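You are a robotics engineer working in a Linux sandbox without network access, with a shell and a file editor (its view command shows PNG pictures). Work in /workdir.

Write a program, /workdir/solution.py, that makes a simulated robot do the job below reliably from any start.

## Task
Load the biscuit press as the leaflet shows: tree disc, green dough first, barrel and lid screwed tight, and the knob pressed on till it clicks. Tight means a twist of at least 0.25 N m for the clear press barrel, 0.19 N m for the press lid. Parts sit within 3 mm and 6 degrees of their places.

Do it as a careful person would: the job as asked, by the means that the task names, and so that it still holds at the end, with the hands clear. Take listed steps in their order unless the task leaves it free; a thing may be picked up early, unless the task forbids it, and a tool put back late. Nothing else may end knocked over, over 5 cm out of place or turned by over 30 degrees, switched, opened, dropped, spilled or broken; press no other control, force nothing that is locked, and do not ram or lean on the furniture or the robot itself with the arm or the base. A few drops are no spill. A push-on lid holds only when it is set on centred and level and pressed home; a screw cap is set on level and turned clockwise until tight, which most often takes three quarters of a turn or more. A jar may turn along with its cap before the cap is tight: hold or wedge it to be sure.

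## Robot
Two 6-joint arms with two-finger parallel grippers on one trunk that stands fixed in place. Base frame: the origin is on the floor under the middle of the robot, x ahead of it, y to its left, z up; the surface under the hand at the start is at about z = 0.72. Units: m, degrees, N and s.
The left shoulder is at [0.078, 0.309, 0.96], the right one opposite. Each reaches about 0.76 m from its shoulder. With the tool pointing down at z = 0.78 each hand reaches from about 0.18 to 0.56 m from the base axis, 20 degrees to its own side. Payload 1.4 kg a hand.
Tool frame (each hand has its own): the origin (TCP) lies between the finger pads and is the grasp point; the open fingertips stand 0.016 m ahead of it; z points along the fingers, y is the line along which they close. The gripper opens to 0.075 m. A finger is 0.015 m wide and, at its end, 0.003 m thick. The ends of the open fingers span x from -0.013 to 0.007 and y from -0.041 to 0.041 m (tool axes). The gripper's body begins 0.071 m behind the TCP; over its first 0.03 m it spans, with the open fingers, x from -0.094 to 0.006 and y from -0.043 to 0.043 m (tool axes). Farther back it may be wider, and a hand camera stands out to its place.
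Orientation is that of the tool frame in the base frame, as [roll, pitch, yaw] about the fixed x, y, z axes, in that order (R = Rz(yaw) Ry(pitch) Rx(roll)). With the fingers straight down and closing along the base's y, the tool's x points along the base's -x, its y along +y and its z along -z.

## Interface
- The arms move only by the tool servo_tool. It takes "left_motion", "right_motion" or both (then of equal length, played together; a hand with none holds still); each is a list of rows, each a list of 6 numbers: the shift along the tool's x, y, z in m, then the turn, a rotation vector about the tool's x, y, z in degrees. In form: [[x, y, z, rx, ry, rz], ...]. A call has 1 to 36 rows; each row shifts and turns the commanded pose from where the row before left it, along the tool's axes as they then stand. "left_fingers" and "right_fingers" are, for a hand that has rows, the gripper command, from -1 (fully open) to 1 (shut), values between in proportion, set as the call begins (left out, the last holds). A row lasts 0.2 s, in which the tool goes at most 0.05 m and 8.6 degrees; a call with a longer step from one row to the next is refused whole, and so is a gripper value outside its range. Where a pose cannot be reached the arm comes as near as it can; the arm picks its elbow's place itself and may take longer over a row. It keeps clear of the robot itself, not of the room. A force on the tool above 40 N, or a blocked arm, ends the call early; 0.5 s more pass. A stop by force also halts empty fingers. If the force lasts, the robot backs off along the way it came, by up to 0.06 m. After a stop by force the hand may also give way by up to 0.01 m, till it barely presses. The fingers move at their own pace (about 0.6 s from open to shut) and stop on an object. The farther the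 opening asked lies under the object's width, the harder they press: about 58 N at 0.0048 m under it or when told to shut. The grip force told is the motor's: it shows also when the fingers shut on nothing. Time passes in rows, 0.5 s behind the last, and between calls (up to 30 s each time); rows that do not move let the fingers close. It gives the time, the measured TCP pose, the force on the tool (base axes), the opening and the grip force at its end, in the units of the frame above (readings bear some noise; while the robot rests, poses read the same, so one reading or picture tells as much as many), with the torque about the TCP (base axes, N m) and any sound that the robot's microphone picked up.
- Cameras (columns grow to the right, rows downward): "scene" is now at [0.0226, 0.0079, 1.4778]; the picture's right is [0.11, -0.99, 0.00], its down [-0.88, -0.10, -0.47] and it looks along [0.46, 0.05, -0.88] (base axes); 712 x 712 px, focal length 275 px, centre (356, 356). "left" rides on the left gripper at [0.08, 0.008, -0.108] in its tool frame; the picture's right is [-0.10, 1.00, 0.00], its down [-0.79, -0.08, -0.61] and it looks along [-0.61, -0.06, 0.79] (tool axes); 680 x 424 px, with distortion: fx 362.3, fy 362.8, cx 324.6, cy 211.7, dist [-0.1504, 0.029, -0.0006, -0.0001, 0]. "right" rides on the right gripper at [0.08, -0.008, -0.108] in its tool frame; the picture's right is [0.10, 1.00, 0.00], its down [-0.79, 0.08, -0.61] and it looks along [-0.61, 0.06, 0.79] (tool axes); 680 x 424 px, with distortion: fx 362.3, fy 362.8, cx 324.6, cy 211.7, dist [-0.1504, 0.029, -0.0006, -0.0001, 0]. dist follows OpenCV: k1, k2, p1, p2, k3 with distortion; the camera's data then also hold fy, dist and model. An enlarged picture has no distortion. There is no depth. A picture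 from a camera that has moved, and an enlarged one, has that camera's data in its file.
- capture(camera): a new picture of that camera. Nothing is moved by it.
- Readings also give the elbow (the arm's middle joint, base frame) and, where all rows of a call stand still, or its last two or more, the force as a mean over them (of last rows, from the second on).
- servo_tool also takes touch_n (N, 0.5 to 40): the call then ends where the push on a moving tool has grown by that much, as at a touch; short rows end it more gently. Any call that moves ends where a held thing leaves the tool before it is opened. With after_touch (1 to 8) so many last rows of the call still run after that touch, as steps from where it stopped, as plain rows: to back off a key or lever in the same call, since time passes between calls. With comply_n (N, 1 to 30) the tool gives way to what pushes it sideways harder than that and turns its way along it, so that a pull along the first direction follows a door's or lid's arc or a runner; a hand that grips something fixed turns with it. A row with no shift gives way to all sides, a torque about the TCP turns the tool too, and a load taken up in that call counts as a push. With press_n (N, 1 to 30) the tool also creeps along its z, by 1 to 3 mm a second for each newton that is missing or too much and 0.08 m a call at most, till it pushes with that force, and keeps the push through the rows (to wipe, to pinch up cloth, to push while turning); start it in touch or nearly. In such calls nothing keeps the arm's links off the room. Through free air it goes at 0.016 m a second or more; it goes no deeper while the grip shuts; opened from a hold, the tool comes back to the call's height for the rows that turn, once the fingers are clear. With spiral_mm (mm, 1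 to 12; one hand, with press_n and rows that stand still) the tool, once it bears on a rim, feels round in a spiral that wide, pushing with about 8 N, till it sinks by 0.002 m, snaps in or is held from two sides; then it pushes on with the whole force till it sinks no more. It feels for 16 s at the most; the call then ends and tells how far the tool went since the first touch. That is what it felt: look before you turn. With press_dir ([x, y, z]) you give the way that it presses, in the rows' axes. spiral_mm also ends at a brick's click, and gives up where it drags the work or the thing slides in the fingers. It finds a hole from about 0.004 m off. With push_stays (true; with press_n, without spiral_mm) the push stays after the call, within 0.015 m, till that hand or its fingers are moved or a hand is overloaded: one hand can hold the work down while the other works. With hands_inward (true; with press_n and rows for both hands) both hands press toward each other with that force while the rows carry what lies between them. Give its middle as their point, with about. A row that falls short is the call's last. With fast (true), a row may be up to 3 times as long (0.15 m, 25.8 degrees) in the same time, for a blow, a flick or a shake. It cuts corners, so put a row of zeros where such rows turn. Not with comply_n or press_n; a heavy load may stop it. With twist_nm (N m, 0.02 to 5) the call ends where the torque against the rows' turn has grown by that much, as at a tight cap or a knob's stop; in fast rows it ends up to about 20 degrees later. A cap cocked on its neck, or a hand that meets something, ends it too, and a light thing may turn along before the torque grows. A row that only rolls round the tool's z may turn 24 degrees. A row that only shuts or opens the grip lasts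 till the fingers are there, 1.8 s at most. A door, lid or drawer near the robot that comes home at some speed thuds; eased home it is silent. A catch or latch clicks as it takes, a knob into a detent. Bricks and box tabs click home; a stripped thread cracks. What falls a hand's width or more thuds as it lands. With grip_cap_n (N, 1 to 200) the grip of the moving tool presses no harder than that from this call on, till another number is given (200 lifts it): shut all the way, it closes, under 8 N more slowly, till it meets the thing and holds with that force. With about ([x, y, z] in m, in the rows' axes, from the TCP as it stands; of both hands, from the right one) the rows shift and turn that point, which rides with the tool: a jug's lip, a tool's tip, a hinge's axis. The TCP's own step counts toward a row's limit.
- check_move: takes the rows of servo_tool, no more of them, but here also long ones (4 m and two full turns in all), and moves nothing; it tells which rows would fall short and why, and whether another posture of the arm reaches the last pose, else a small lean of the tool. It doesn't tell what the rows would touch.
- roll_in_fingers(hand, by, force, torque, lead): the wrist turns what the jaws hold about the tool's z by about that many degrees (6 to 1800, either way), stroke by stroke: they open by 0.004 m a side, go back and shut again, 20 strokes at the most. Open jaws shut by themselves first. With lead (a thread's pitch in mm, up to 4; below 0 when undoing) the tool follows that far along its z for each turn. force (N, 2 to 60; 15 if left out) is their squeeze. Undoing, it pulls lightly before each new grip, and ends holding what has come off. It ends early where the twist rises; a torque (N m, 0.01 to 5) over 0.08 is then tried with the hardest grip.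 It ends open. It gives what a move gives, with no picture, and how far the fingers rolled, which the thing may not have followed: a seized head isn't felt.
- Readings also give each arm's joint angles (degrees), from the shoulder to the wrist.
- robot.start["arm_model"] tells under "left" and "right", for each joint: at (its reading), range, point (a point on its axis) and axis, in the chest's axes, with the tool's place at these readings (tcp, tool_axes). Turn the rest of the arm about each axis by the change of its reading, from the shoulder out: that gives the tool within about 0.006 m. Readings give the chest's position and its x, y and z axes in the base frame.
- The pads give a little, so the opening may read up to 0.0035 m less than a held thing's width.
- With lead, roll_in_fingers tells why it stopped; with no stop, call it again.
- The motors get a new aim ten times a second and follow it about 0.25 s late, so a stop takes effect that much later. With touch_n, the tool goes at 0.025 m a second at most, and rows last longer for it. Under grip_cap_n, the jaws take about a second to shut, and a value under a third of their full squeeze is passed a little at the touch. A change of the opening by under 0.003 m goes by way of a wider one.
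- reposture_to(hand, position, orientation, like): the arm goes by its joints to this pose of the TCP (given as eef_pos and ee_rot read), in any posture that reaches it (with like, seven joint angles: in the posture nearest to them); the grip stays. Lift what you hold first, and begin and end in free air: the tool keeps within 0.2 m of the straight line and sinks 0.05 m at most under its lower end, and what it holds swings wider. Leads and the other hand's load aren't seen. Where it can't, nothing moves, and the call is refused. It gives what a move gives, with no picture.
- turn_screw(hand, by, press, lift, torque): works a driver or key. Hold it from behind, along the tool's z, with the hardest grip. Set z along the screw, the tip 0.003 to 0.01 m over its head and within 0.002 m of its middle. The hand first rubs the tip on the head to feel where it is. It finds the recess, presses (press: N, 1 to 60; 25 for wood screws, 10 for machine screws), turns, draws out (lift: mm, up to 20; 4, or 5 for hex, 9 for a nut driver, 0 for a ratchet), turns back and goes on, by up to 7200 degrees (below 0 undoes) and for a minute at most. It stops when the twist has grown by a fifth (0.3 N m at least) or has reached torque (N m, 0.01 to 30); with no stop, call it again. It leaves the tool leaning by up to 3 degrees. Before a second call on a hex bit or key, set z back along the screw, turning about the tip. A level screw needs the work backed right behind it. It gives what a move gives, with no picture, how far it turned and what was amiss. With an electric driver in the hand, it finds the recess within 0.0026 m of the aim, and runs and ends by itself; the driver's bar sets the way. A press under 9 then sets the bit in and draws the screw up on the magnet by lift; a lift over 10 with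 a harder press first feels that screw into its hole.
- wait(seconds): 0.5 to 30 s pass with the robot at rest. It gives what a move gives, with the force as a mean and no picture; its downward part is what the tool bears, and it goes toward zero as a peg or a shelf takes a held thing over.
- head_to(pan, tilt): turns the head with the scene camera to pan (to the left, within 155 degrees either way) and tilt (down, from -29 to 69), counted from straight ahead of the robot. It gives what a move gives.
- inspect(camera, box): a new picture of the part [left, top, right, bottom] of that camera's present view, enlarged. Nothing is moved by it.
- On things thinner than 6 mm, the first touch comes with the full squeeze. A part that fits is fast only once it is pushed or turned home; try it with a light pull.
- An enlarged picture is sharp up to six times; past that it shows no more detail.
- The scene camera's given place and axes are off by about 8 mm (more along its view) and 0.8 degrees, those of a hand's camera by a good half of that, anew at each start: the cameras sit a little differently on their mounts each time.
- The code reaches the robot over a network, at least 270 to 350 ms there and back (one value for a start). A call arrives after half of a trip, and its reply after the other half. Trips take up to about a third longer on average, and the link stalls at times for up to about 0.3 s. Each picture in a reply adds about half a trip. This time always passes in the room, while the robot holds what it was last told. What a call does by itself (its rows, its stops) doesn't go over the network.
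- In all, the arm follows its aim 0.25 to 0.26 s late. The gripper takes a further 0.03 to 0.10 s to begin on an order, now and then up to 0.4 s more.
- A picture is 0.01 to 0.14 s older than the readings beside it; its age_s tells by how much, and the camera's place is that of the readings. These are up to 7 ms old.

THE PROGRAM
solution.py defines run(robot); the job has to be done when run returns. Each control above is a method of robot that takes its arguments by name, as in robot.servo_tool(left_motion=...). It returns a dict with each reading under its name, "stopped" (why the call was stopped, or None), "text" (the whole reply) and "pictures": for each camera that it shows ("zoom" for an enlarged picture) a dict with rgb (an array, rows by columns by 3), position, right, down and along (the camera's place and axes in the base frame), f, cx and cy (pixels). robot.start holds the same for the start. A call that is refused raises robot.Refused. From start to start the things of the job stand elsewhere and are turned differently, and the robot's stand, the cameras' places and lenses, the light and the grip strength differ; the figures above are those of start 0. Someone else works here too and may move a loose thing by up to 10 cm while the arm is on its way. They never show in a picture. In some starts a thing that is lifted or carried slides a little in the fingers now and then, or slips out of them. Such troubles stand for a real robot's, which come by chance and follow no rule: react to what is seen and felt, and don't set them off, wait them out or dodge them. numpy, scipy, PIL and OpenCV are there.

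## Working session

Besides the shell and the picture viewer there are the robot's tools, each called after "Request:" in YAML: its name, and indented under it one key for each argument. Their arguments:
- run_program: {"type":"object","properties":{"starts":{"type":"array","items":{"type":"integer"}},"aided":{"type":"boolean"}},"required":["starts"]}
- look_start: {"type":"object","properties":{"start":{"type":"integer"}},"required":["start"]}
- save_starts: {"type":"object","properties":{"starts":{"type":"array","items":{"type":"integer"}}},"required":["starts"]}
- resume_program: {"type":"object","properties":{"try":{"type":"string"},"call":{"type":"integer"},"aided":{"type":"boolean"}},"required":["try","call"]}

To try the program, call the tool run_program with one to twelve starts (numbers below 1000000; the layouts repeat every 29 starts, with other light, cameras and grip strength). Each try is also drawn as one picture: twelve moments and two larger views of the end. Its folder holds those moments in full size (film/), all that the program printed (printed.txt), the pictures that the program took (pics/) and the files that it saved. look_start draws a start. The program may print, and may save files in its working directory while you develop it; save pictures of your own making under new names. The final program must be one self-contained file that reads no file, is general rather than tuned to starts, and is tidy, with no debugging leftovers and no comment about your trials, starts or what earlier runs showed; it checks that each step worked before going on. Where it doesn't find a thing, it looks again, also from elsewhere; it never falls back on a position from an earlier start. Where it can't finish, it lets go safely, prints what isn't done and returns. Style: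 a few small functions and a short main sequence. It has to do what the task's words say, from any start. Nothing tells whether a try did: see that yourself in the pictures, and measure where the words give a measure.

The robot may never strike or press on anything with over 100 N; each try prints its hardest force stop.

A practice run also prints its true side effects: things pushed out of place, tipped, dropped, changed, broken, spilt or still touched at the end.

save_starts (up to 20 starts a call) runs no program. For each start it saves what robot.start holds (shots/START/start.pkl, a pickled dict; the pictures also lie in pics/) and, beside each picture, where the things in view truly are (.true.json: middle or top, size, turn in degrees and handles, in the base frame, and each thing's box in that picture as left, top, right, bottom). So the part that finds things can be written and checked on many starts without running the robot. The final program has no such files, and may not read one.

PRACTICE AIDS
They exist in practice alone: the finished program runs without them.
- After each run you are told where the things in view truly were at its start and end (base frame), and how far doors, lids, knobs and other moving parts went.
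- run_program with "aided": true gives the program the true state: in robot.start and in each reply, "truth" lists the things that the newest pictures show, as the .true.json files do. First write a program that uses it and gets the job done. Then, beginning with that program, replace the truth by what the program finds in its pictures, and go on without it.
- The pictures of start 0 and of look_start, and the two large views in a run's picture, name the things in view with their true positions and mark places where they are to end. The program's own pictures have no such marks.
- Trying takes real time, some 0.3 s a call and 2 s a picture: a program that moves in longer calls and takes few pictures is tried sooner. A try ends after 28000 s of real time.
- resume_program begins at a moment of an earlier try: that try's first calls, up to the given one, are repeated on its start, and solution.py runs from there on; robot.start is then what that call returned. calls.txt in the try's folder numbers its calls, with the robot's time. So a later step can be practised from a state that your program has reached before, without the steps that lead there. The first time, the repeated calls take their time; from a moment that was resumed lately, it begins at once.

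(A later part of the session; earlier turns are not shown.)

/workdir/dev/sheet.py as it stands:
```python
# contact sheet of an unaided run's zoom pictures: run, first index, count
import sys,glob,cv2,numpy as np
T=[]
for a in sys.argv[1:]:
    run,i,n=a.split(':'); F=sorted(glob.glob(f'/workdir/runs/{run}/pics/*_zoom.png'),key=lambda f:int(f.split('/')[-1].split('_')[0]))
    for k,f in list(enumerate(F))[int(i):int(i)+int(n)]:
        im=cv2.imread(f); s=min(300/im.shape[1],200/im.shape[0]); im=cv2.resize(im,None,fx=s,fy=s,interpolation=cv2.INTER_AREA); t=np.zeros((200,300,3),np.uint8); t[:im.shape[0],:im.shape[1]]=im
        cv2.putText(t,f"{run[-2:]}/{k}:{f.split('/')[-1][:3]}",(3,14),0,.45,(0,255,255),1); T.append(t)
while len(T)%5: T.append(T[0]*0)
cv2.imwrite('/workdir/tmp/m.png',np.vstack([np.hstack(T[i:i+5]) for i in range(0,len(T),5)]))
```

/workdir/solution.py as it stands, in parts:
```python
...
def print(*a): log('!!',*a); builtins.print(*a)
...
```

Request:
run_program:
  starts: [265,149,207,120]
  aided: true

```text
start 265: the program ran to its end; ended at 240 s after 166 calls; force stops 0; side effects: none; picture: runs/067_start265/film.png
truly, at the start (base frame, m): biscuit press foot middle [0.48, -0.143, 0.733], turned -148.0 degrees; tree disc middle [0.66, 0.073, 0.741], turned -135.0 degrees; green dough roll middle [0.594, -0.075, 0.737], turned 109.0 degrees; cream dough roll middle [0.519, 0.049, 0.737], turned 55.0 degrees; press plunger middle [0.499, -0.264, 0.767], turned 116.0 degrees; clear press barrel middle [0.405, -0.027, 0.769], turned -84.0 degrees; press lid middle [0.463, -0.432, 0.728], turned 17.0 degrees; plunger knob middle [0.308, -0.101, 0.733], turned -43.0 degrees
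truly, at the end (base frame, m): biscuit press foot middle [0.37, 0.093, 0.733], turned -119.0 degrees; tree disc middle [0.369, 0.093, 0.735], turned -145.0 degrees; green dough roll middle [0.594, -0.075, 0.737], turned 109.0 degrees; cream dough roll middle [0.519, 0.049, 0.737], turned 55.0 degrees; press plunger middle [0.499, -0.264, 0.767], turned 116.0 degrees; clear press barrel middle [0.405, -0.027, 0.769], turned -84.0 degrees; press lid middle [0.463, -0.432, 0.728], turned 17.0 degrees; plunger knob middle [0.308, -0.101, 0.733], turned -43.0 degrees
FORCED cut
not done: load press barrel, tighten press barrel, load green dough roll, load cream dough roll, load press plunger, load press lid, tighten press lid, load plunger knob

start 149: the program ran to its end; ended at 243 s after 161 calls; force stops 0; side effects: none; picture: runs/067_start149/film.png
truly, at the start (base frame, m): biscuit press foot middle [0.48, -0.143, 0.733], turned -148.0 degrees; tree disc middle [0.66, 0.073, 0.741], turned -135.0 degrees; green dough roll middle [0.594, -0.075, 0.737], turned 109.0 degrees; cream dough roll middle [0.519, 0.049, 0.737], turned 55.0 degrees; press plunger middle [0.499, -0.264, 0.767], turned 116.0 degrees; clear press barrel middle [0.405, -0.027, 0.769], turned -84.0 degrees; press lid middle [0.463, -0.432, 0.728], turned 17.0 degrees; plunger knob middle [0.308, -0.101, 0.733], turned -43.0 degrees; leaflet middle [0.737, -0.403, 0.853], turned -134.0 degrees
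truly, at the end (base frame, m): biscuit press foot middle [0.376, 0.101, 0.733], turned -117.0 degrees; tree disc middle [0.375, 0.101, 0.735], turned -134.0 degrees; green dough roll middle [0.594, -0.075, 0.737], turned 109.0 degrees; cream dough roll middle [0.519, 0.049, 0.737], turned 55.0 degrees; press plunger middle [0.499, -0.264, 0.767], turned 116.0 degrees; clear press barrel middle [0.405, -0.027, 0.769], turned -84.0 degrees; press lid middle [0.463, -0.432, 0.728], turned 17.0 degrees; plunger knob middle [0.308, -0.101, 0.733], turned -43.0 degrees
FORCED cut
not done: load press barrel, tighten press barrel, load green dough roll, load cream dough roll, load press plunger, load press lid, tighten press lid, load plunger knob

start 207: the program ran to its end; ended at 261 s after 166 calls; force stops 0; side effects: none; picture: runs/067_start207/film.png
truly, at the start (base frame, m): biscuit press foot middle [0.48, -0.143, 0.733], turned -148.0 degrees; tree disc middle [0.66, 0.073, 0.741], turned -135.0 degrees; green dough roll middle [0.594, -0.075, 0.737], turned 109.0 degrees; cream dough roll middle [0.519, 0.049, 0.737], turned 55.0 degrees; press plunger middle [0.499, -0.264, 0.767], turned 116.0 degrees; clear press barrel middle [0.405, -0.027, 0.769], turned -84.0 degrees; press lid middle [0.463, -0.432, 0.728], turned 17.0 degrees; plunger knob middle [0.308, -0.101, 0.733], turned -43.0 degrees
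truly, at the end (base frame, m): biscuit press foot middle [0.374, 0.093, 0.733], turned -117.0 degrees; tree disc middle [0.373, 0.093, 0.735], turned -133.0 degrees; green dough roll middle [0.594, -0.075, 0.737], turned 109.0 degrees; cream dough roll middle [0.519, 0.049, 0.737], turned 55.0 degrees; press plunger middle [0.499, -0.264, 0.767], turned 116.0 degrees; clear press barrel middle [0.405, -0.027, 0.769], turned -84.0 degrees; press lid middle [0.463, -0.432, 0.728], turned 17.0 degrees; plunger knob middle [0.308, -0.101, 0.733], turned -43.0 degrees
FORCED cut
not done: load press barrel, tighten press barrel, load green dough roll, load cream dough roll, load press plunger, load press lid, tighten press lid, load plunger knob

start 120: the program ran to its end; ended at 287 s after 197 calls; force stops 0; side effects: none; picture: runs/067_start120/film.png
truly, at the start (base frame, m): biscuit press foot middle [0.48, -0.143, 0.733], turned -148.0 degrees; tree disc middle [0.66, 0.073, 0.741], turned -135.0 degrees; green dough roll middle [0.594, -0.075, 0.737], turned 109.0 degrees; cream dough roll middle [0.519, 0.049, 0.737], turned 55.0 degrees; press plunger middle [0.499, -0.264, 0.767], turned 116.0 degrees; clear press barrel middle [0.405, -0.027, 0.769], turned -84.0 degrees; press lid middle [0.463, -0.432, 0.728], turned 17.0 degrees; plunger knob middle [0.308, -0.101, 0.733], turned -43.0 degrees
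truly, at the end (base frame, m): biscuit press foot middle [0.373, 0.082, 0.733], turned -140.0 degrees; tree disc middle [0.373, 0.083, 0.735], turned -145.0 degrees; green dough roll middle [0.594, -0.075, 0.737], turned 109.0 degrees; cream dough roll middle [0.519, 0.049, 0.737], turned 55.0 degrees; press plunger middle [0.499, -0.264, 0.767], turned 116.0 degrees; clear press barrel middle [0.405, -0.027, 0.769], turned -84.0 degrees; press lid middle [0.463, -0.432, 0.728], turned 17.0 degrees; plunger knob middle [0.308, -0.101, 0.733], turned -43.0 degrees
the press foot is not seen where it should be
FORCED cut
not done: load press barrel, tighten press barrel, load green dough roll, load cream dough roll, load press plunger, load press lid, tighten press lid, load plunger knob
```

```bash
cd /workdir; cat src/[1-9]*.py > solution.py; awk 'length>120' solution.py; python3 -c "import solution; print('ok')"; cp solution.py tmp/solution_v14.py; cp -r src tmp/src_v14
```

```text
ok
```

Request:
run_program:
  starts: [273,274,275,276,277,278,279,280,281,282,283,284]

```text
start 273: the program ran to its end; ended at 772 s after 568 calls; force stops 0; side effects: none; picture: runs/068_start273/film.png
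truly, at the start (base frame, m): biscuit press foot middle [0.519, -0.124, 0.733], turned -9.0 degrees; tree disc middle [0.417, 0.333, 0.741], turned -84.0 degrees; green dough roll middle [0.617, 0.285, 0.745], turned -98.0 degrees; cream dough roll middle [0.218, 0.162, 0.737], turned -164.0 degrees; press plunger middle [0.317, 0.193, 0.767], turned 40.0 degrees; clear press barrel middle [0.467, -0.246, 0.769], turned 32.0 degrees; press lid middle [0.523, 0.035, 0.728], turned 111.0 degrees; plunger knob middle [0.369, 0.104, 0.733], turned 15.0 degrees; star disc middle [0.425, 0.253, 0.741], turned -84.0 degrees; disc holder middle [0.417, 0.333, 0.73], turned 6.0 degrees; heart disc middle [0.409, 0.412, 0.741], turned -84.0 degrees; dough board middle [0.602, 0.285, 0.724], turned -21.0 degrees
truly, at the end (base frame, m): biscuit press foot middle [0.351, -0.061, 0.733], turned -84.0 degrees; tree disc middle [0.351, -0.06, 0.735], turned 49.0 degrees; green dough roll middle [0.35, -0.063, 0.754], turned 159.0 degrees; cream dough roll middle [0.352, -0.059, 0.788], turned -131.0 degrees; press plunger middle [0.352, -0.061, 0.852], turned -32.0 degrees; clear press barrel middle [0.351, -0.061, 0.786], turned 139.0 degrees; press lid middle [0.351, -0.061, 0.834], turned -122.0 degrees; plunger knob middle [0.352, -0.061, 0.899], turned -14.0 degrees; heart disc middle [0.408, 0.413, 0.741], turned -84.0 degrees; disc holder middle [0.416, 0.333, 0.73], turned 6.0 degrees; star disc middle [0.424, 0.253, 0.741], turned -84.0 degrees; icing pen pack middle [0.4, -0.84, 0.75], turned -95.0 degrees; dough board middle [0.602, 0.285, 0.724], turned -21.0 degrees; sprinkle tin middle [0.31, -0.88, 0.753], turned -90.0 degrees; ginger star pack middle [0.495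, -0.845, 0.753], turned -86.0 degrees
the press lid is not where it was
done

start 274: the program ran to its end; ended at 828 s after 568 calls; force stops 0; side effects: none; picture: runs/068_start274/film.png
truly, at the start (base frame, m): biscuit press foot middle [0.408, -0.017, 0.733], turned -158.0 degrees; tree disc middle [0.335, 0.218, 0.741], turned -64.0 degrees; green dough roll middle [0.593, 0.203, 0.742], turned 1.0 degrees; cream dough roll middle [0.54, -0.038, 0.737], turned -111.0 degrees; press plunger middle [0.527, -0.168, 0.767], turned -73.0 degrees; clear press barrel middle [0.642, -0.268, 0.769], turned 179.0 degrees; press lid middle [0.238, -0.016, 0.728], turned -43.0 degrees; plunger knob middle [0.426, -0.108, 0.733], turned -98.0 degrees; star disc middle [0.369, 0.146, 0.741], turned -64.0 degrees; disc holder middle [0.335, 0.218, 0.73], turned 26.0 degrees; heart disc middle [0.3, 0.29, 0.741], turned -64.0 degrees; dough board middle [0.552, 0.163, 0.724], turned 29.0 degrees
truly, at the end (base frame, m): biscuit press foot middle [0.361, 0.029, 0.733], turned 102.0 degrees; tree disc middle [0.362, 0.03, 0.735], turned -155.0 degrees; green dough roll middle [0.361, 0.03, 0.754], turned -132.0 degrees; cream dough roll middle [0.362, 0.027, 0.788], turned -138.0 degrees; press plunger middle [0.361, 0.028, 0.852], turned -97.0 degrees; clear press barrel middle [0.361, 0.029, 0.786], turned -12.0 degrees; press lid middle [0.361, 0.029, 0.834], turned 20.0 degrees; plunger knob middle [0.361, 0.028, 0.899], turned -79.0 degrees; heart disc middle [0.3, 0.29, 0.741], turned -64.0 degrees; disc holder middle [0.335, 0.218, 0.73], turned 26.0 degrees; star disc middle [0.369, 0.146, 0.741], turned -64.0 degrees
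done

start 275: the program ran to its end; ended at 932 s after 674 calls; force stops 0; side effects: none; picture: runs/068_start275/film.png
truly, at the start (base frame, m): biscuit press foot middle [0.541, 0.042, 0.733], turned 163.0 degrees; tree disc middle [0.4, 0.22, 0.741], turned -58.0 degrees; green dough roll middle [0.712, 0.281, 0.737], turned 55.0 degrees; cream dough roll middle [0.645, -0.044, 0.737], turned 102.0 degrees; press plunger middle [0.535, -0.381, 0.767], turned 96.0 degrees; clear press barrel middle [0.652, -0.173, 0.769], turned 163.0 degrees; press lid middle [0.406, -0.178, 0.728], turned 29.0 degrees; plunger knob middle [0.557, -0.173, 0.733], turned 152.0 degrees; star disc middle [0.443, 0.152, 0.741], turned -58.0 degrees; disc holder middle [0.4, 0.22, 0.73], turned 32.0 degrees; heart disc middle [0.358, 0.288, 0.741], turned -58.0 degrees; dough board middle [0.61, 0.21, 0.724], turned 0.0 degrees
truly, at the end (base frame, m): biscuit press foot middle [0.329, 0.04, 0.733], turned -6.0 degrees; tree disc middle [0.329, 0.04, 0.735], turned 150.0 degrees; green dough roll middle [0.33, 0.04, 0.754], turned -79.0 degrees; cream dough roll middle [0.327, 0.04, 0.788], turned 104.0 degrees; press plunger middle [0.329, 0.04, 0.852], turned 123.0 degrees; clear press barrel middle [0.329, 0.04, 0.786], turned -94.0 degrees; press lid middle [0.329, 0.04, 0.834], turned -157.0 degrees; plunger knob middle [0.329, 0.04, 0.899], turned -137.0 degrees; heart disc middle [0.358, 0.288, 0.741], turned -58.0 degrees; disc holder middle [0.4, 0.22, 0.73], turned 32.0 degrees; star disc middle [0.443, 0.152, 0.741], turned -58.0 degrees
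the green dough roll does not go in
done

start 276: the program ran to its end; ended at 872 s after 602 calls; force stops 0; side effects: none; picture: runs/068_start276/film.png
truly, at the start (base frame, m): biscuit press foot middle [0.48, 0.144, 0.733], turned -148.0 degrees; tree disc middle [0.278, 0.161, 0.741], turned -61.0 degrees; green dough roll middle [0.412, 0.215, 0.737], turned -75.0 degrees; cream dough roll middle [0.213, 0.34, 0.737], turned 154.0 degrees; press plunger middle [0.607, -0.042, 0.767], turned -93.0 degrees; clear press barrel middle [0.426, 0.071, 0.769], turned 51.0 degrees; press lid middle [0.53, 0.265, 0.728], turned -113.0 degrees; plunger knob middle [0.598, 0.184, 0.733], turned -36.0 degrees; star disc middle [0.317, 0.091, 0.741], turned -61.0 degrees; heart disc middle [0.24, 0.231, 0.741], turned -61.0 degrees; disc holder middle [0.278, 0.161, 0.73], turned 29.0 degrees; dough board middle [0.354, 0.368, 0.724], turned 45.0 degrees; leaflet middle [0.623, 0.506, 0.853], turned -47.0 degrees
truly, at the end (base frame, m): biscuit press foot middle [0.353, -0.086, 0.733], turned 39.0 degrees; tree disc middle [0.354, -0.085, 0.735], turned -161.0 degrees; green dough roll middle [0.355, -0.085, 0.754], turned -161.0 degrees; cream dough roll middle [0.354, -0.085, 0.788], turned 105.0 degrees; press plunger middle [0.353, -0.086, 0.852], turned -145.0 degrees; clear press barrel middle [0.353, -0.086, 0.786], turned 97.0 degrees; press lid middle [0.353, -0.086, 0.834], turned -39.0 degrees; plunger knob middle [0.353, -0.086, 0.899], turned -87.0 degrees; dough board middle [0.354, 0.368, 0.724], turned 45.0 degrees; leaflet middle [0.623, 0.506, 0.853], turned -47.0 degrees; heart disc middle [0.24, 0.231, 0.741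], turned -61.0 degrees; disc holder middle [0.278, 0.161, 0.73], turned 29.0 degrees
done

start 277: the program ran to its end; ended at 780 s after 572 calls; force stops 0; side effects: none; picture: runs/068_start277/film.png
truly, at the start (base frame, m): biscuit press foot middle [0.403, 0.056, 0.733], turned -32.0 degrees; tree disc middle [0.42, 0.419, 0.741], turned -92.0 degrees; green dough roll middle [0.52, 0.229, 0.737], turned 67.0 degrees; cream dough roll middle [0.212, 0.32, 0.737], turned -97.0 degrees; press plunger middle [0.504, -0.046, 0.767], turned 88.0 degrees; clear press barrel middle [0.336, 0.208, 0.769], turned -102.0 degrees; press lid middle [0.583, 0.131, 0.728], turned 134.0 degrees; plunger knob middle [0.439, 0.149, 0.733], turned -179.0 degrees; star disc middle [0.417, 0.339, 0.741], turned -92.0 degrees; disc holder middle [0.42, 0.419, 0.73], turned -2.0 degrees; dough board middle [0.51, 0.41, 0.724], turned 0.0 degrees; heart disc middle [0.423, 0.499, 0.741], turned -92.0 degrees; leaflet middle [0.761, 0.275, 0.853], turned -87.0 degrees
truly, at the end (base frame, m): biscuit press foot middle [0.32, 0.036, 0.733], turned 167.0 degrees; tree disc middle [0.321, 0.036, 0.735], turned -7.0 degrees; green dough roll middle [0.321, 0.037, 0.754], turned -50.0 degrees; cream dough roll middle [0.32, 0.037, 0.788], turned 162.0 degrees; press plunger middle [0.32, 0.035, 0.852], turned 73.0 degrees; clear press barrel middle [0.32, 0.036, 0.786], turned -115.0 degrees; press lid middle [0.32, 0.036, 0.834], turned -168.0 degrees; plunger knob middle [0.32, 0.035, 0.899], turned 132.0 degrees; heart disc middle [0.422, 0.499, 0.741], turned -93.0 degrees; disc holder middle [0.419, 0.419, 0.73], turned -3.0 degrees; star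 disc middle [0.415, 0.34, 0.741], turned -93.0 degrees; dough board middle [0.51, 0.41, 0.724], turned 0.0 degrees; icing pen pack middle [0.4, -0.74, 0.75], turned -95.0 degrees; sprinkle tin middle [0.31, -0.78, 0.753], turned -90.0 degrees; ginger star pack middle [0.495, -0.745, 0.753], turned -86.0 degrees; red pizza box inner wall middle [0.41, -0.856, 0.741], turned to -0.0 degrees (shut 90.0, open 0.0)
truly, parts that move: red pizza box inner wall turns from 90 (shut) to 0 (open) degrees: -0 at the start, -0 to -0 on the way, -0 at the end
done

start 278: the program ran to its end; ended at 763 s after 536 calls; force stops 0; side effects: none; picture: runs/068_start278/film.png
truly, at the start (base frame, m): biscuit press foot middle [0.339, -0.074, 0.733], turned 114.0 degrees; tree disc middle [0.362, 0.112, 0.741], turned -88.0 degrees; green dough roll middle [0.591, 0.33, 0.737], turned -99.0 degrees; cream dough roll middle [0.544, 0.235, 0.745], turned 83.0 degrees; press plunger middle [0.609, -0.127, 0.767], turned -174.0 degrees; clear press barrel middle [0.53, -0.107, 0.769], turned 108.0 degrees; press lid middle [0.486, -0.25, 0.728], turned -139.0 degrees; plunger knob middle [0.469, 0.024, 0.733], turned 121.0 degrees; heart disc middle [0.359, 0.192, 0.741], turned -88.0 degrees; disc holder middle [0.362, 0.112, 0.73], turned 2.0 degrees; star disc middle [0.366, 0.032, 0.741], turned -88.0 degrees; dough board middle [0.534, 0.191, 0.724], turned 24.0 degrees
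truly, at the end (base frame, m): biscuit press foot middle [0.33, -0.077, 0.733], turned 9.0 degrees; tree disc middle [0.331, -0.077, 0.735], turned 176.0 degrees; green dough roll middle [0.331, -0.077, 0.754], turned 141.0 degrees; cream dough roll middle [0.331, -0.079, 0.788], turned -26.0 degrees; press plunger middle [0.331, -0.077, 0.852], turned -180.0 degrees; clear press barrel middle [0.33, -0.077, 0.786], turned 159.0 degrees; press lid middle [0.33, -0.077, 0.834], turned 38.0 degrees; plunger knob middle [0.331, -0.077, 0.899], turned 119.0 degrees; heart disc middle [0.359, 0.192, 0.741], turned -88.0 degrees
done

start 279: the program ran to its end; ended at 797 s after 571 calls; force stops 0; side effects: none; picture: runs/068_start279/film.png
truly, at the start (base frame, m): biscuit press foot middle [0.498, -0.321, 0.733], turned -38.0 degrees; tree disc middle [0.334, 0.107, 0.741], turned -121.0 degrees; green dough roll middle [0.324, 0.339, 0.737], turned 20.0 degrees; cream dough roll middle [0.51, 0.028, 0.737], turned 146.0 degrees; press plunger middle [0.454, -0.13, 0.767], turned 6.0 degrees; clear press barrel middle [0.622, -0.259, 0.769], turned -165.0 degrees; press lid middle [0.34, -0.126, 0.728], turned 52.0 degrees; plunger knob middle [0.557, -0.117, 0.733], turned 29.0 degrees; star disc middle [0.293, 0.039, 0.741], turned -121.0 degrees; disc holder middle [0.334, 0.107, 0.73], turned -31.0 degrees; heart disc middle [0.376, 0.176, 0.741], turned -121.0 degrees; dough board middle [0.51, 0.21, 0.724], turned 0.0 degrees
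truly, at the end (base frame, m): biscuit press foot middle [0.36, -0.054, 0.733], turned -135.0 degrees; tree disc middle [0.36, -0.055, 0.735], turned -33.0 degrees; green dough roll middle [0.361, -0.053, 0.754], turned -117.0 degrees; cream dough roll middle [0.359, -0.053, 0.788], turned 69.0 degrees; press plunger middle [0.36, -0.054, 0.852], turned -17.0 degrees; clear press barrel middle [0.36, -0.054, 0.786], turned -33.0 degrees; press lid middle [0.36, -0.054, 0.834], turned 165.0 degrees; plunger knob middle [0.36, -0.054, 0.899], turned 70.0 degrees; heart disc middle [0.376, 0.176, 0.741], turned -121.0 degrees; dough board middle [0.51, 0.21, 0.724], turned 0.0 degrees
done

start 280: the program ran to its end; ended at 884 s after 644 calls; force stops 0; side effects: none; picture: runs/068_start280/film.png
truly, at the start (base frame, m): biscuit press foot middle [0.299, -0.124, 0.733], turned -28.0 degrees; tree disc middle [0.295, 0.175, 0.741], turned -86.0 degrees; green dough roll middle [0.439, 0.11, 0.737], turned 32.0 degrees; cream dough roll middle [0.386, 0.019, 0.737], turned 58.0 degrees; press plunger middle [0.447, -0.212, 0.767], turned -93.0 degrees; clear press barrel middle [0.576, 0.061, 0.769], turned 166.0 degrees; press lid middle [0.494, -0.102, 0.728], turned -165.0 degrees; plunger knob middle [0.465, 0.015, 0.733], turned -75.0 degrees; star disc middle [0.3, 0.096, 0.741], turned -86.0 degrees; disc holder middle [0.295, 0.175, 0.73], turned 4.0 degrees; heart disc middle [0.289, 0.255, 0.741], turned -86.0 degrees; dough board middle [0.51, 0.26, 0.724], turned 0.0 degrees
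truly, at the end (base frame, m): biscuit press foot middle [0.363, -0.097, 0.733], turned -162.0 degrees; tree disc middle [0.363, -0.097, 0.735], turned -164.0 degrees; green dough roll middle [0.362, -0.098, 0.754], turned 4.0 degrees; cream dough roll middle [0.363, -0.099, 0.788], turned 19.0 degrees; press plunger middle [0.363, -0.096, 0.852], turned -115.0 degrees; clear press barrel middle [0.363, -0.097, 0.786], turned 156.0 degrees; press lid middle [0.363, -0.097, 0.834], turned -75.0 degrees; plunger knob middle [0.363, -0.096, 0.899], turned -17.0 degrees; heart disc middle [0.289, 0.255, 0.741], turned -86.0 degrees; dough board middle [0.51, 0.26, 0.724], turned 0.0 degrees; disc holder middle [0.295, 0.175, 0.73], turned 4.0 degrees; icing pen pack middle [0.4, -0.89, 0.75], turned -95.0 degrees
the green dough roll is not where it seemed to be
stopped in row 13 (right hand): the held thing left the tool; the commanded pose is now the measured one
done

start 281: the program ran to its end; ended at 754 s after 544 calls; force stops 0; side effects: none; picture: runs/068_start281/film.png
truly, at the start (base frame, m): biscuit press foot middle [0.398, 0.0, 0.733], turned -148.0 degrees; tree disc middle [0.404, 0.221, 0.741], turned -121.0 degrees; green dough roll middle [0.531, 0.367, 0.737], turned -162.0 degrees; cream dough roll middle [0.612, 0.187, 0.745], turned 43.0 degrees; press plunger middle [0.413, -0.102, 0.767], turned 154.0 degrees; clear press barrel middle [0.633, 0.104, 0.769], turned -134.0 degrees; press lid middle [0.53, -0.051, 0.728], turned -103.0 degrees; plunger knob middle [0.606, -0.125, 0.733], turned -86.0 degrees; star disc middle [0.363, 0.152, 0.741], turned -121.0 degrees; disc holder middle [0.404, 0.221,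 0.73], turned -31.0 degrees; heart disc middle [0.445, 0.29, 0.741], turned -121.0 degrees; dough board middle [0.618, 0.262, 0.724], turned -3.0 degrees
truly, at the end (base frame, m): biscuit press foot middle [0.343, 0.011, 0.733], turned 131.0 degrees; tree disc middle [0.343, 0.011, 0.735], turned 45.0 degrees; green dough roll middle [0.343, 0.012, 0.754], turned 78.0 degrees; cream dough roll middle [0.343, 0.012, 0.788], turned -70.0 degrees; press plunger middle [0.343, 0.011, 0.852], turned 140.0 degrees; clear press barrel middle [0.343, 0.011, 0.786], turned -62.0 degrees; press lid middle [0.343, 0.011, 0.834], turned 62.0 degrees; plunger knob middle [0.343, 0.011, 0.899], turned -24.0 degrees; heart disc middle [0.445, 0.29, 0.741], turned -121.0 degrees; disc holder middle [0.404, 0.221, 0.73], turned -31.0 degrees; star disc middle [0.363, 0.152, 0.741], turned -121.0 degrees
done

start 282: the program ran to its end; ended at 776 s after 595 calls; force stops 0; side effects: none; picture: runs/068_start282/film.png
truly, at the start (base frame, m): biscuit press foot middle [0.262, -0.303, 0.733], turned -80.0 degrees; tree disc middle [0.378, 0.005, 0.741], turned -64.0 degrees; green dough roll middle [0.535, 0.104, 0.745], turned -11.0 degrees; cream dough roll middle [0.542, -0.217, 0.737], turned 169.0 degrees; press plunger middle [0.572, -0.355, 0.767], turned 43.0 degrees; clear press barrel middle [0.568, -0.028, 0.769], turned 11.0 degrees; press lid middle [0.375, -0.198, 0.728], turned 31.0 degrees; plunger knob middle [0.382, -0.359, 0.733], turned -143.0 degrees; heart disc middle [0.343, 0.077, 0.741], turned -64.0 degrees; dough board middle [0.557, 0.114, 0.724], turned 1.0 degrees; star disc middle [0.412, -0.067, 0.741], turned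 -64.0 degrees; disc holder middle [0.378, 0.005, 0.73], turned 26.0 degrees
truly, at the end (base frame, m): biscuit press foot middle [0.429, -0.15, 0.733], turned 119.0 degrees; tree disc middle [0.429, -0.149, 0.735], turned 117.0 degrees; green dough roll middle [0.428, -0.15, 0.754], turned -94.0 degrees; cream dough roll middle [0.43, -0.149, 0.788], turned 126.0 degrees; press plunger middle [0.429, -0.15, 0.852], turned 9.0 degrees; clear press barrel middle [0.429, -0.15, 0.786], turned 120.0 degrees; press lid middle [0.429, -0.15, 0.834], turned -176.0 degrees; plunger knob middle [0.429, -0.15, 0.899], turned -134.0 degrees
the plunger knob is not where it seemed to be
done

start 283: the program ran to its end; ended at 788 s after 551 calls; force stops 0; side effects: none; picture: runs/068_start283/film.png
truly, at the start (base frame, m): biscuit press foot middle [0.294, 0.037, 0.733], turned 172.0 degrees; tree disc middle [0.459, 0.164, 0.741], turned -90.0 degrees; green dough roll middle [0.324, 0.152, 0.737], turned 92.0 degrees; cream dough roll middle [0.556, 0.017, 0.737], turned -50.0 degrees; press plunger middle [0.638, 0.015, 0.767], turned 125.0 degrees; clear press barrel middle [0.538, -0.194, 0.769], turned -35.0 degrees; press lid middle [0.434, 0.006, 0.728], turned -94.0 degrees; plunger knob middle [0.625, -0.207, 0.733], turned -151.0 degrees; star disc middle [0.458, 0.084, 0.741], turned -90.0 degrees; disc holder middle [0.459, 0.164, 0.73], turned 0.0 degrees; heart disc middle [0.46, 0.244, 0.741], turned -90.0 degrees; dough board middle [0.56, 0.21, 0.724], turned 0.0 degrees
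truly, at the end (base frame, m): biscuit press foot middle [0.378, -0.154, 0.733], turned 20.0 degrees; tree disc middle [0.379, -0.154, 0.735], turned 177.0 degrees; green dough roll middle [0.379, -0.153, 0.754], turned 38.0 degrees; cream dough roll middle [0.377, -0.156, 0.788], turned -67.0 degrees; press plunger middle [0.378, -0.154, 0.852], turned 36.0 degrees; clear press barrel middle [0.378, -0.154, 0.786], turned 53.0 degrees; press lid middle [0.378, -0.154, 0.834], turned 44.0 degrees; plunger knob middle [0.378, -0.154, 0.899], turned -91.0 degrees; heart disc middle [0.46, 0.244, 0.741], turned -90.0 degrees; disc holder middle [0.459, 0.164, 0.73], turned 0.0 degrees
done

start 284: the program ran to its end; ended at 769 s after 540 calls; force stops 0; side effects: none; picture: runs/068_start284/film.png
truly, at the start (base frame, m): biscuit press foot middle [0.374, 0.135, 0.733], turned 166.0 degrees; tree disc middle [0.403, 0.313, 0.741], turned -91.0 degrees; green dough roll middle [0.602, 0.161, 0.737], turned -102.0 degrees; cream dough roll middle [0.244, 0.14, 0.737], turned -39.0 degrees; press plunger middle [0.406, -0.248, 0.767], turned 147.0 degrees; clear press barrel middle [0.565, -0.152, 0.769], turned -53.0 degrees; press lid middle [0.268, -0.089, 0.728], turned -27.0 degrees; plunger knob middle [0.525, 0.142, 0.733], turned -119.0 degrees; star disc middle [0.401, 0.233, 0.741], turned -91.0 degrees; disc holder middle [0.403, 0.313, 0.73], turned -1.0 degrees; heart disc middle [0.404, 0.393, 0.741], turned -91.0 degrees; dough board middle [0.51, 0.31, 0.724], turned 0.0 degrees
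truly, at the end (base frame, m): biscuit press foot middle [0.338, 0.053, 0.733], turned 55.0 degrees; tree disc middle [0.338, 0.054, 0.735], turned 58.0 degrees; green dough roll middle [0.337, 0.054, 0.754], turned 143.0 degrees; cream dough roll middle [0.339, 0.051, 0.788], turned -68.0 degrees; press plunger middle [0.338, 0.053, 0.852], turned 136.0 degrees; clear press barrel middle [0.338, 0.053, 0.786], turned 17.0 degrees; press lid middle [0.338, 0.053, 0.834], turned 93.0 degrees; plunger knob middle [0.338, 0.053, 0.899], turned -159.0 degrees; heart disc middle [0.404, 0.393, 0.741], turned -91.0 degrees; disc holder middle [0.403, 0.313, 0.73], turned -1.0 degrees; star disc middle [0.401, 0.233, 0.741], turned -91.0 degrees; dough board middle [0.51, 0.31, 0.724], turned 0.0 degrees; icing pen pack middle [0.4, -0.84, 0.75], turned -95.0 degrees; sprinkle tin middle [0.31, -0.88, 0.753], turned -90.0 degrees; ginger star pack middle [0.495, -0.845, 0.753], turned -86.0 degrees
done
```

View /workdir/runs/068_start275/film.png

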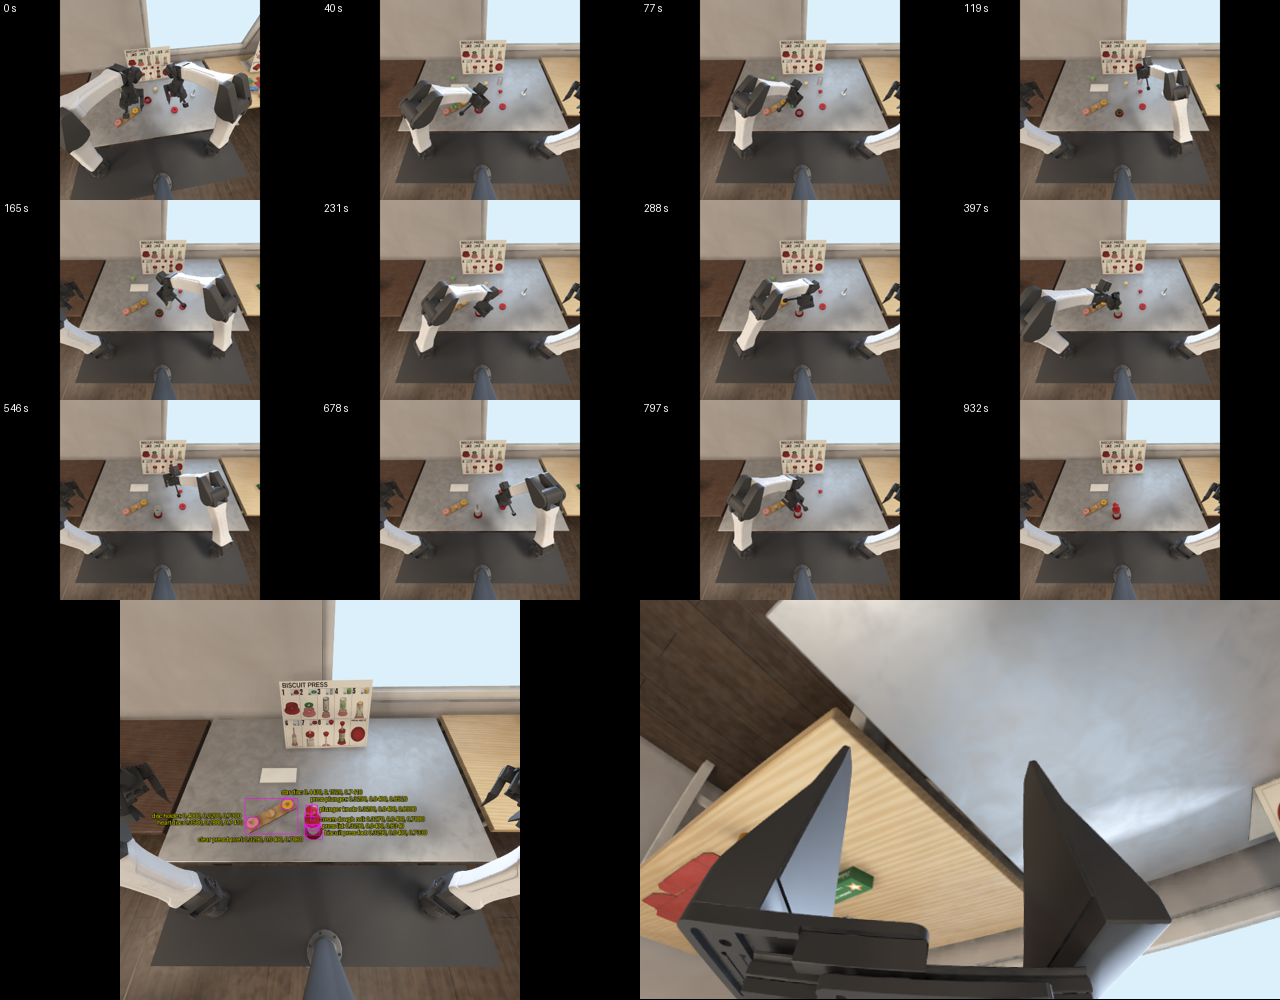

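```bash
cd /workdir; ls runs/068_start275/pics/*_zoom.png | wc -l; python3 dev/sheet.py 068_start275:38:40
```

```text
136
```

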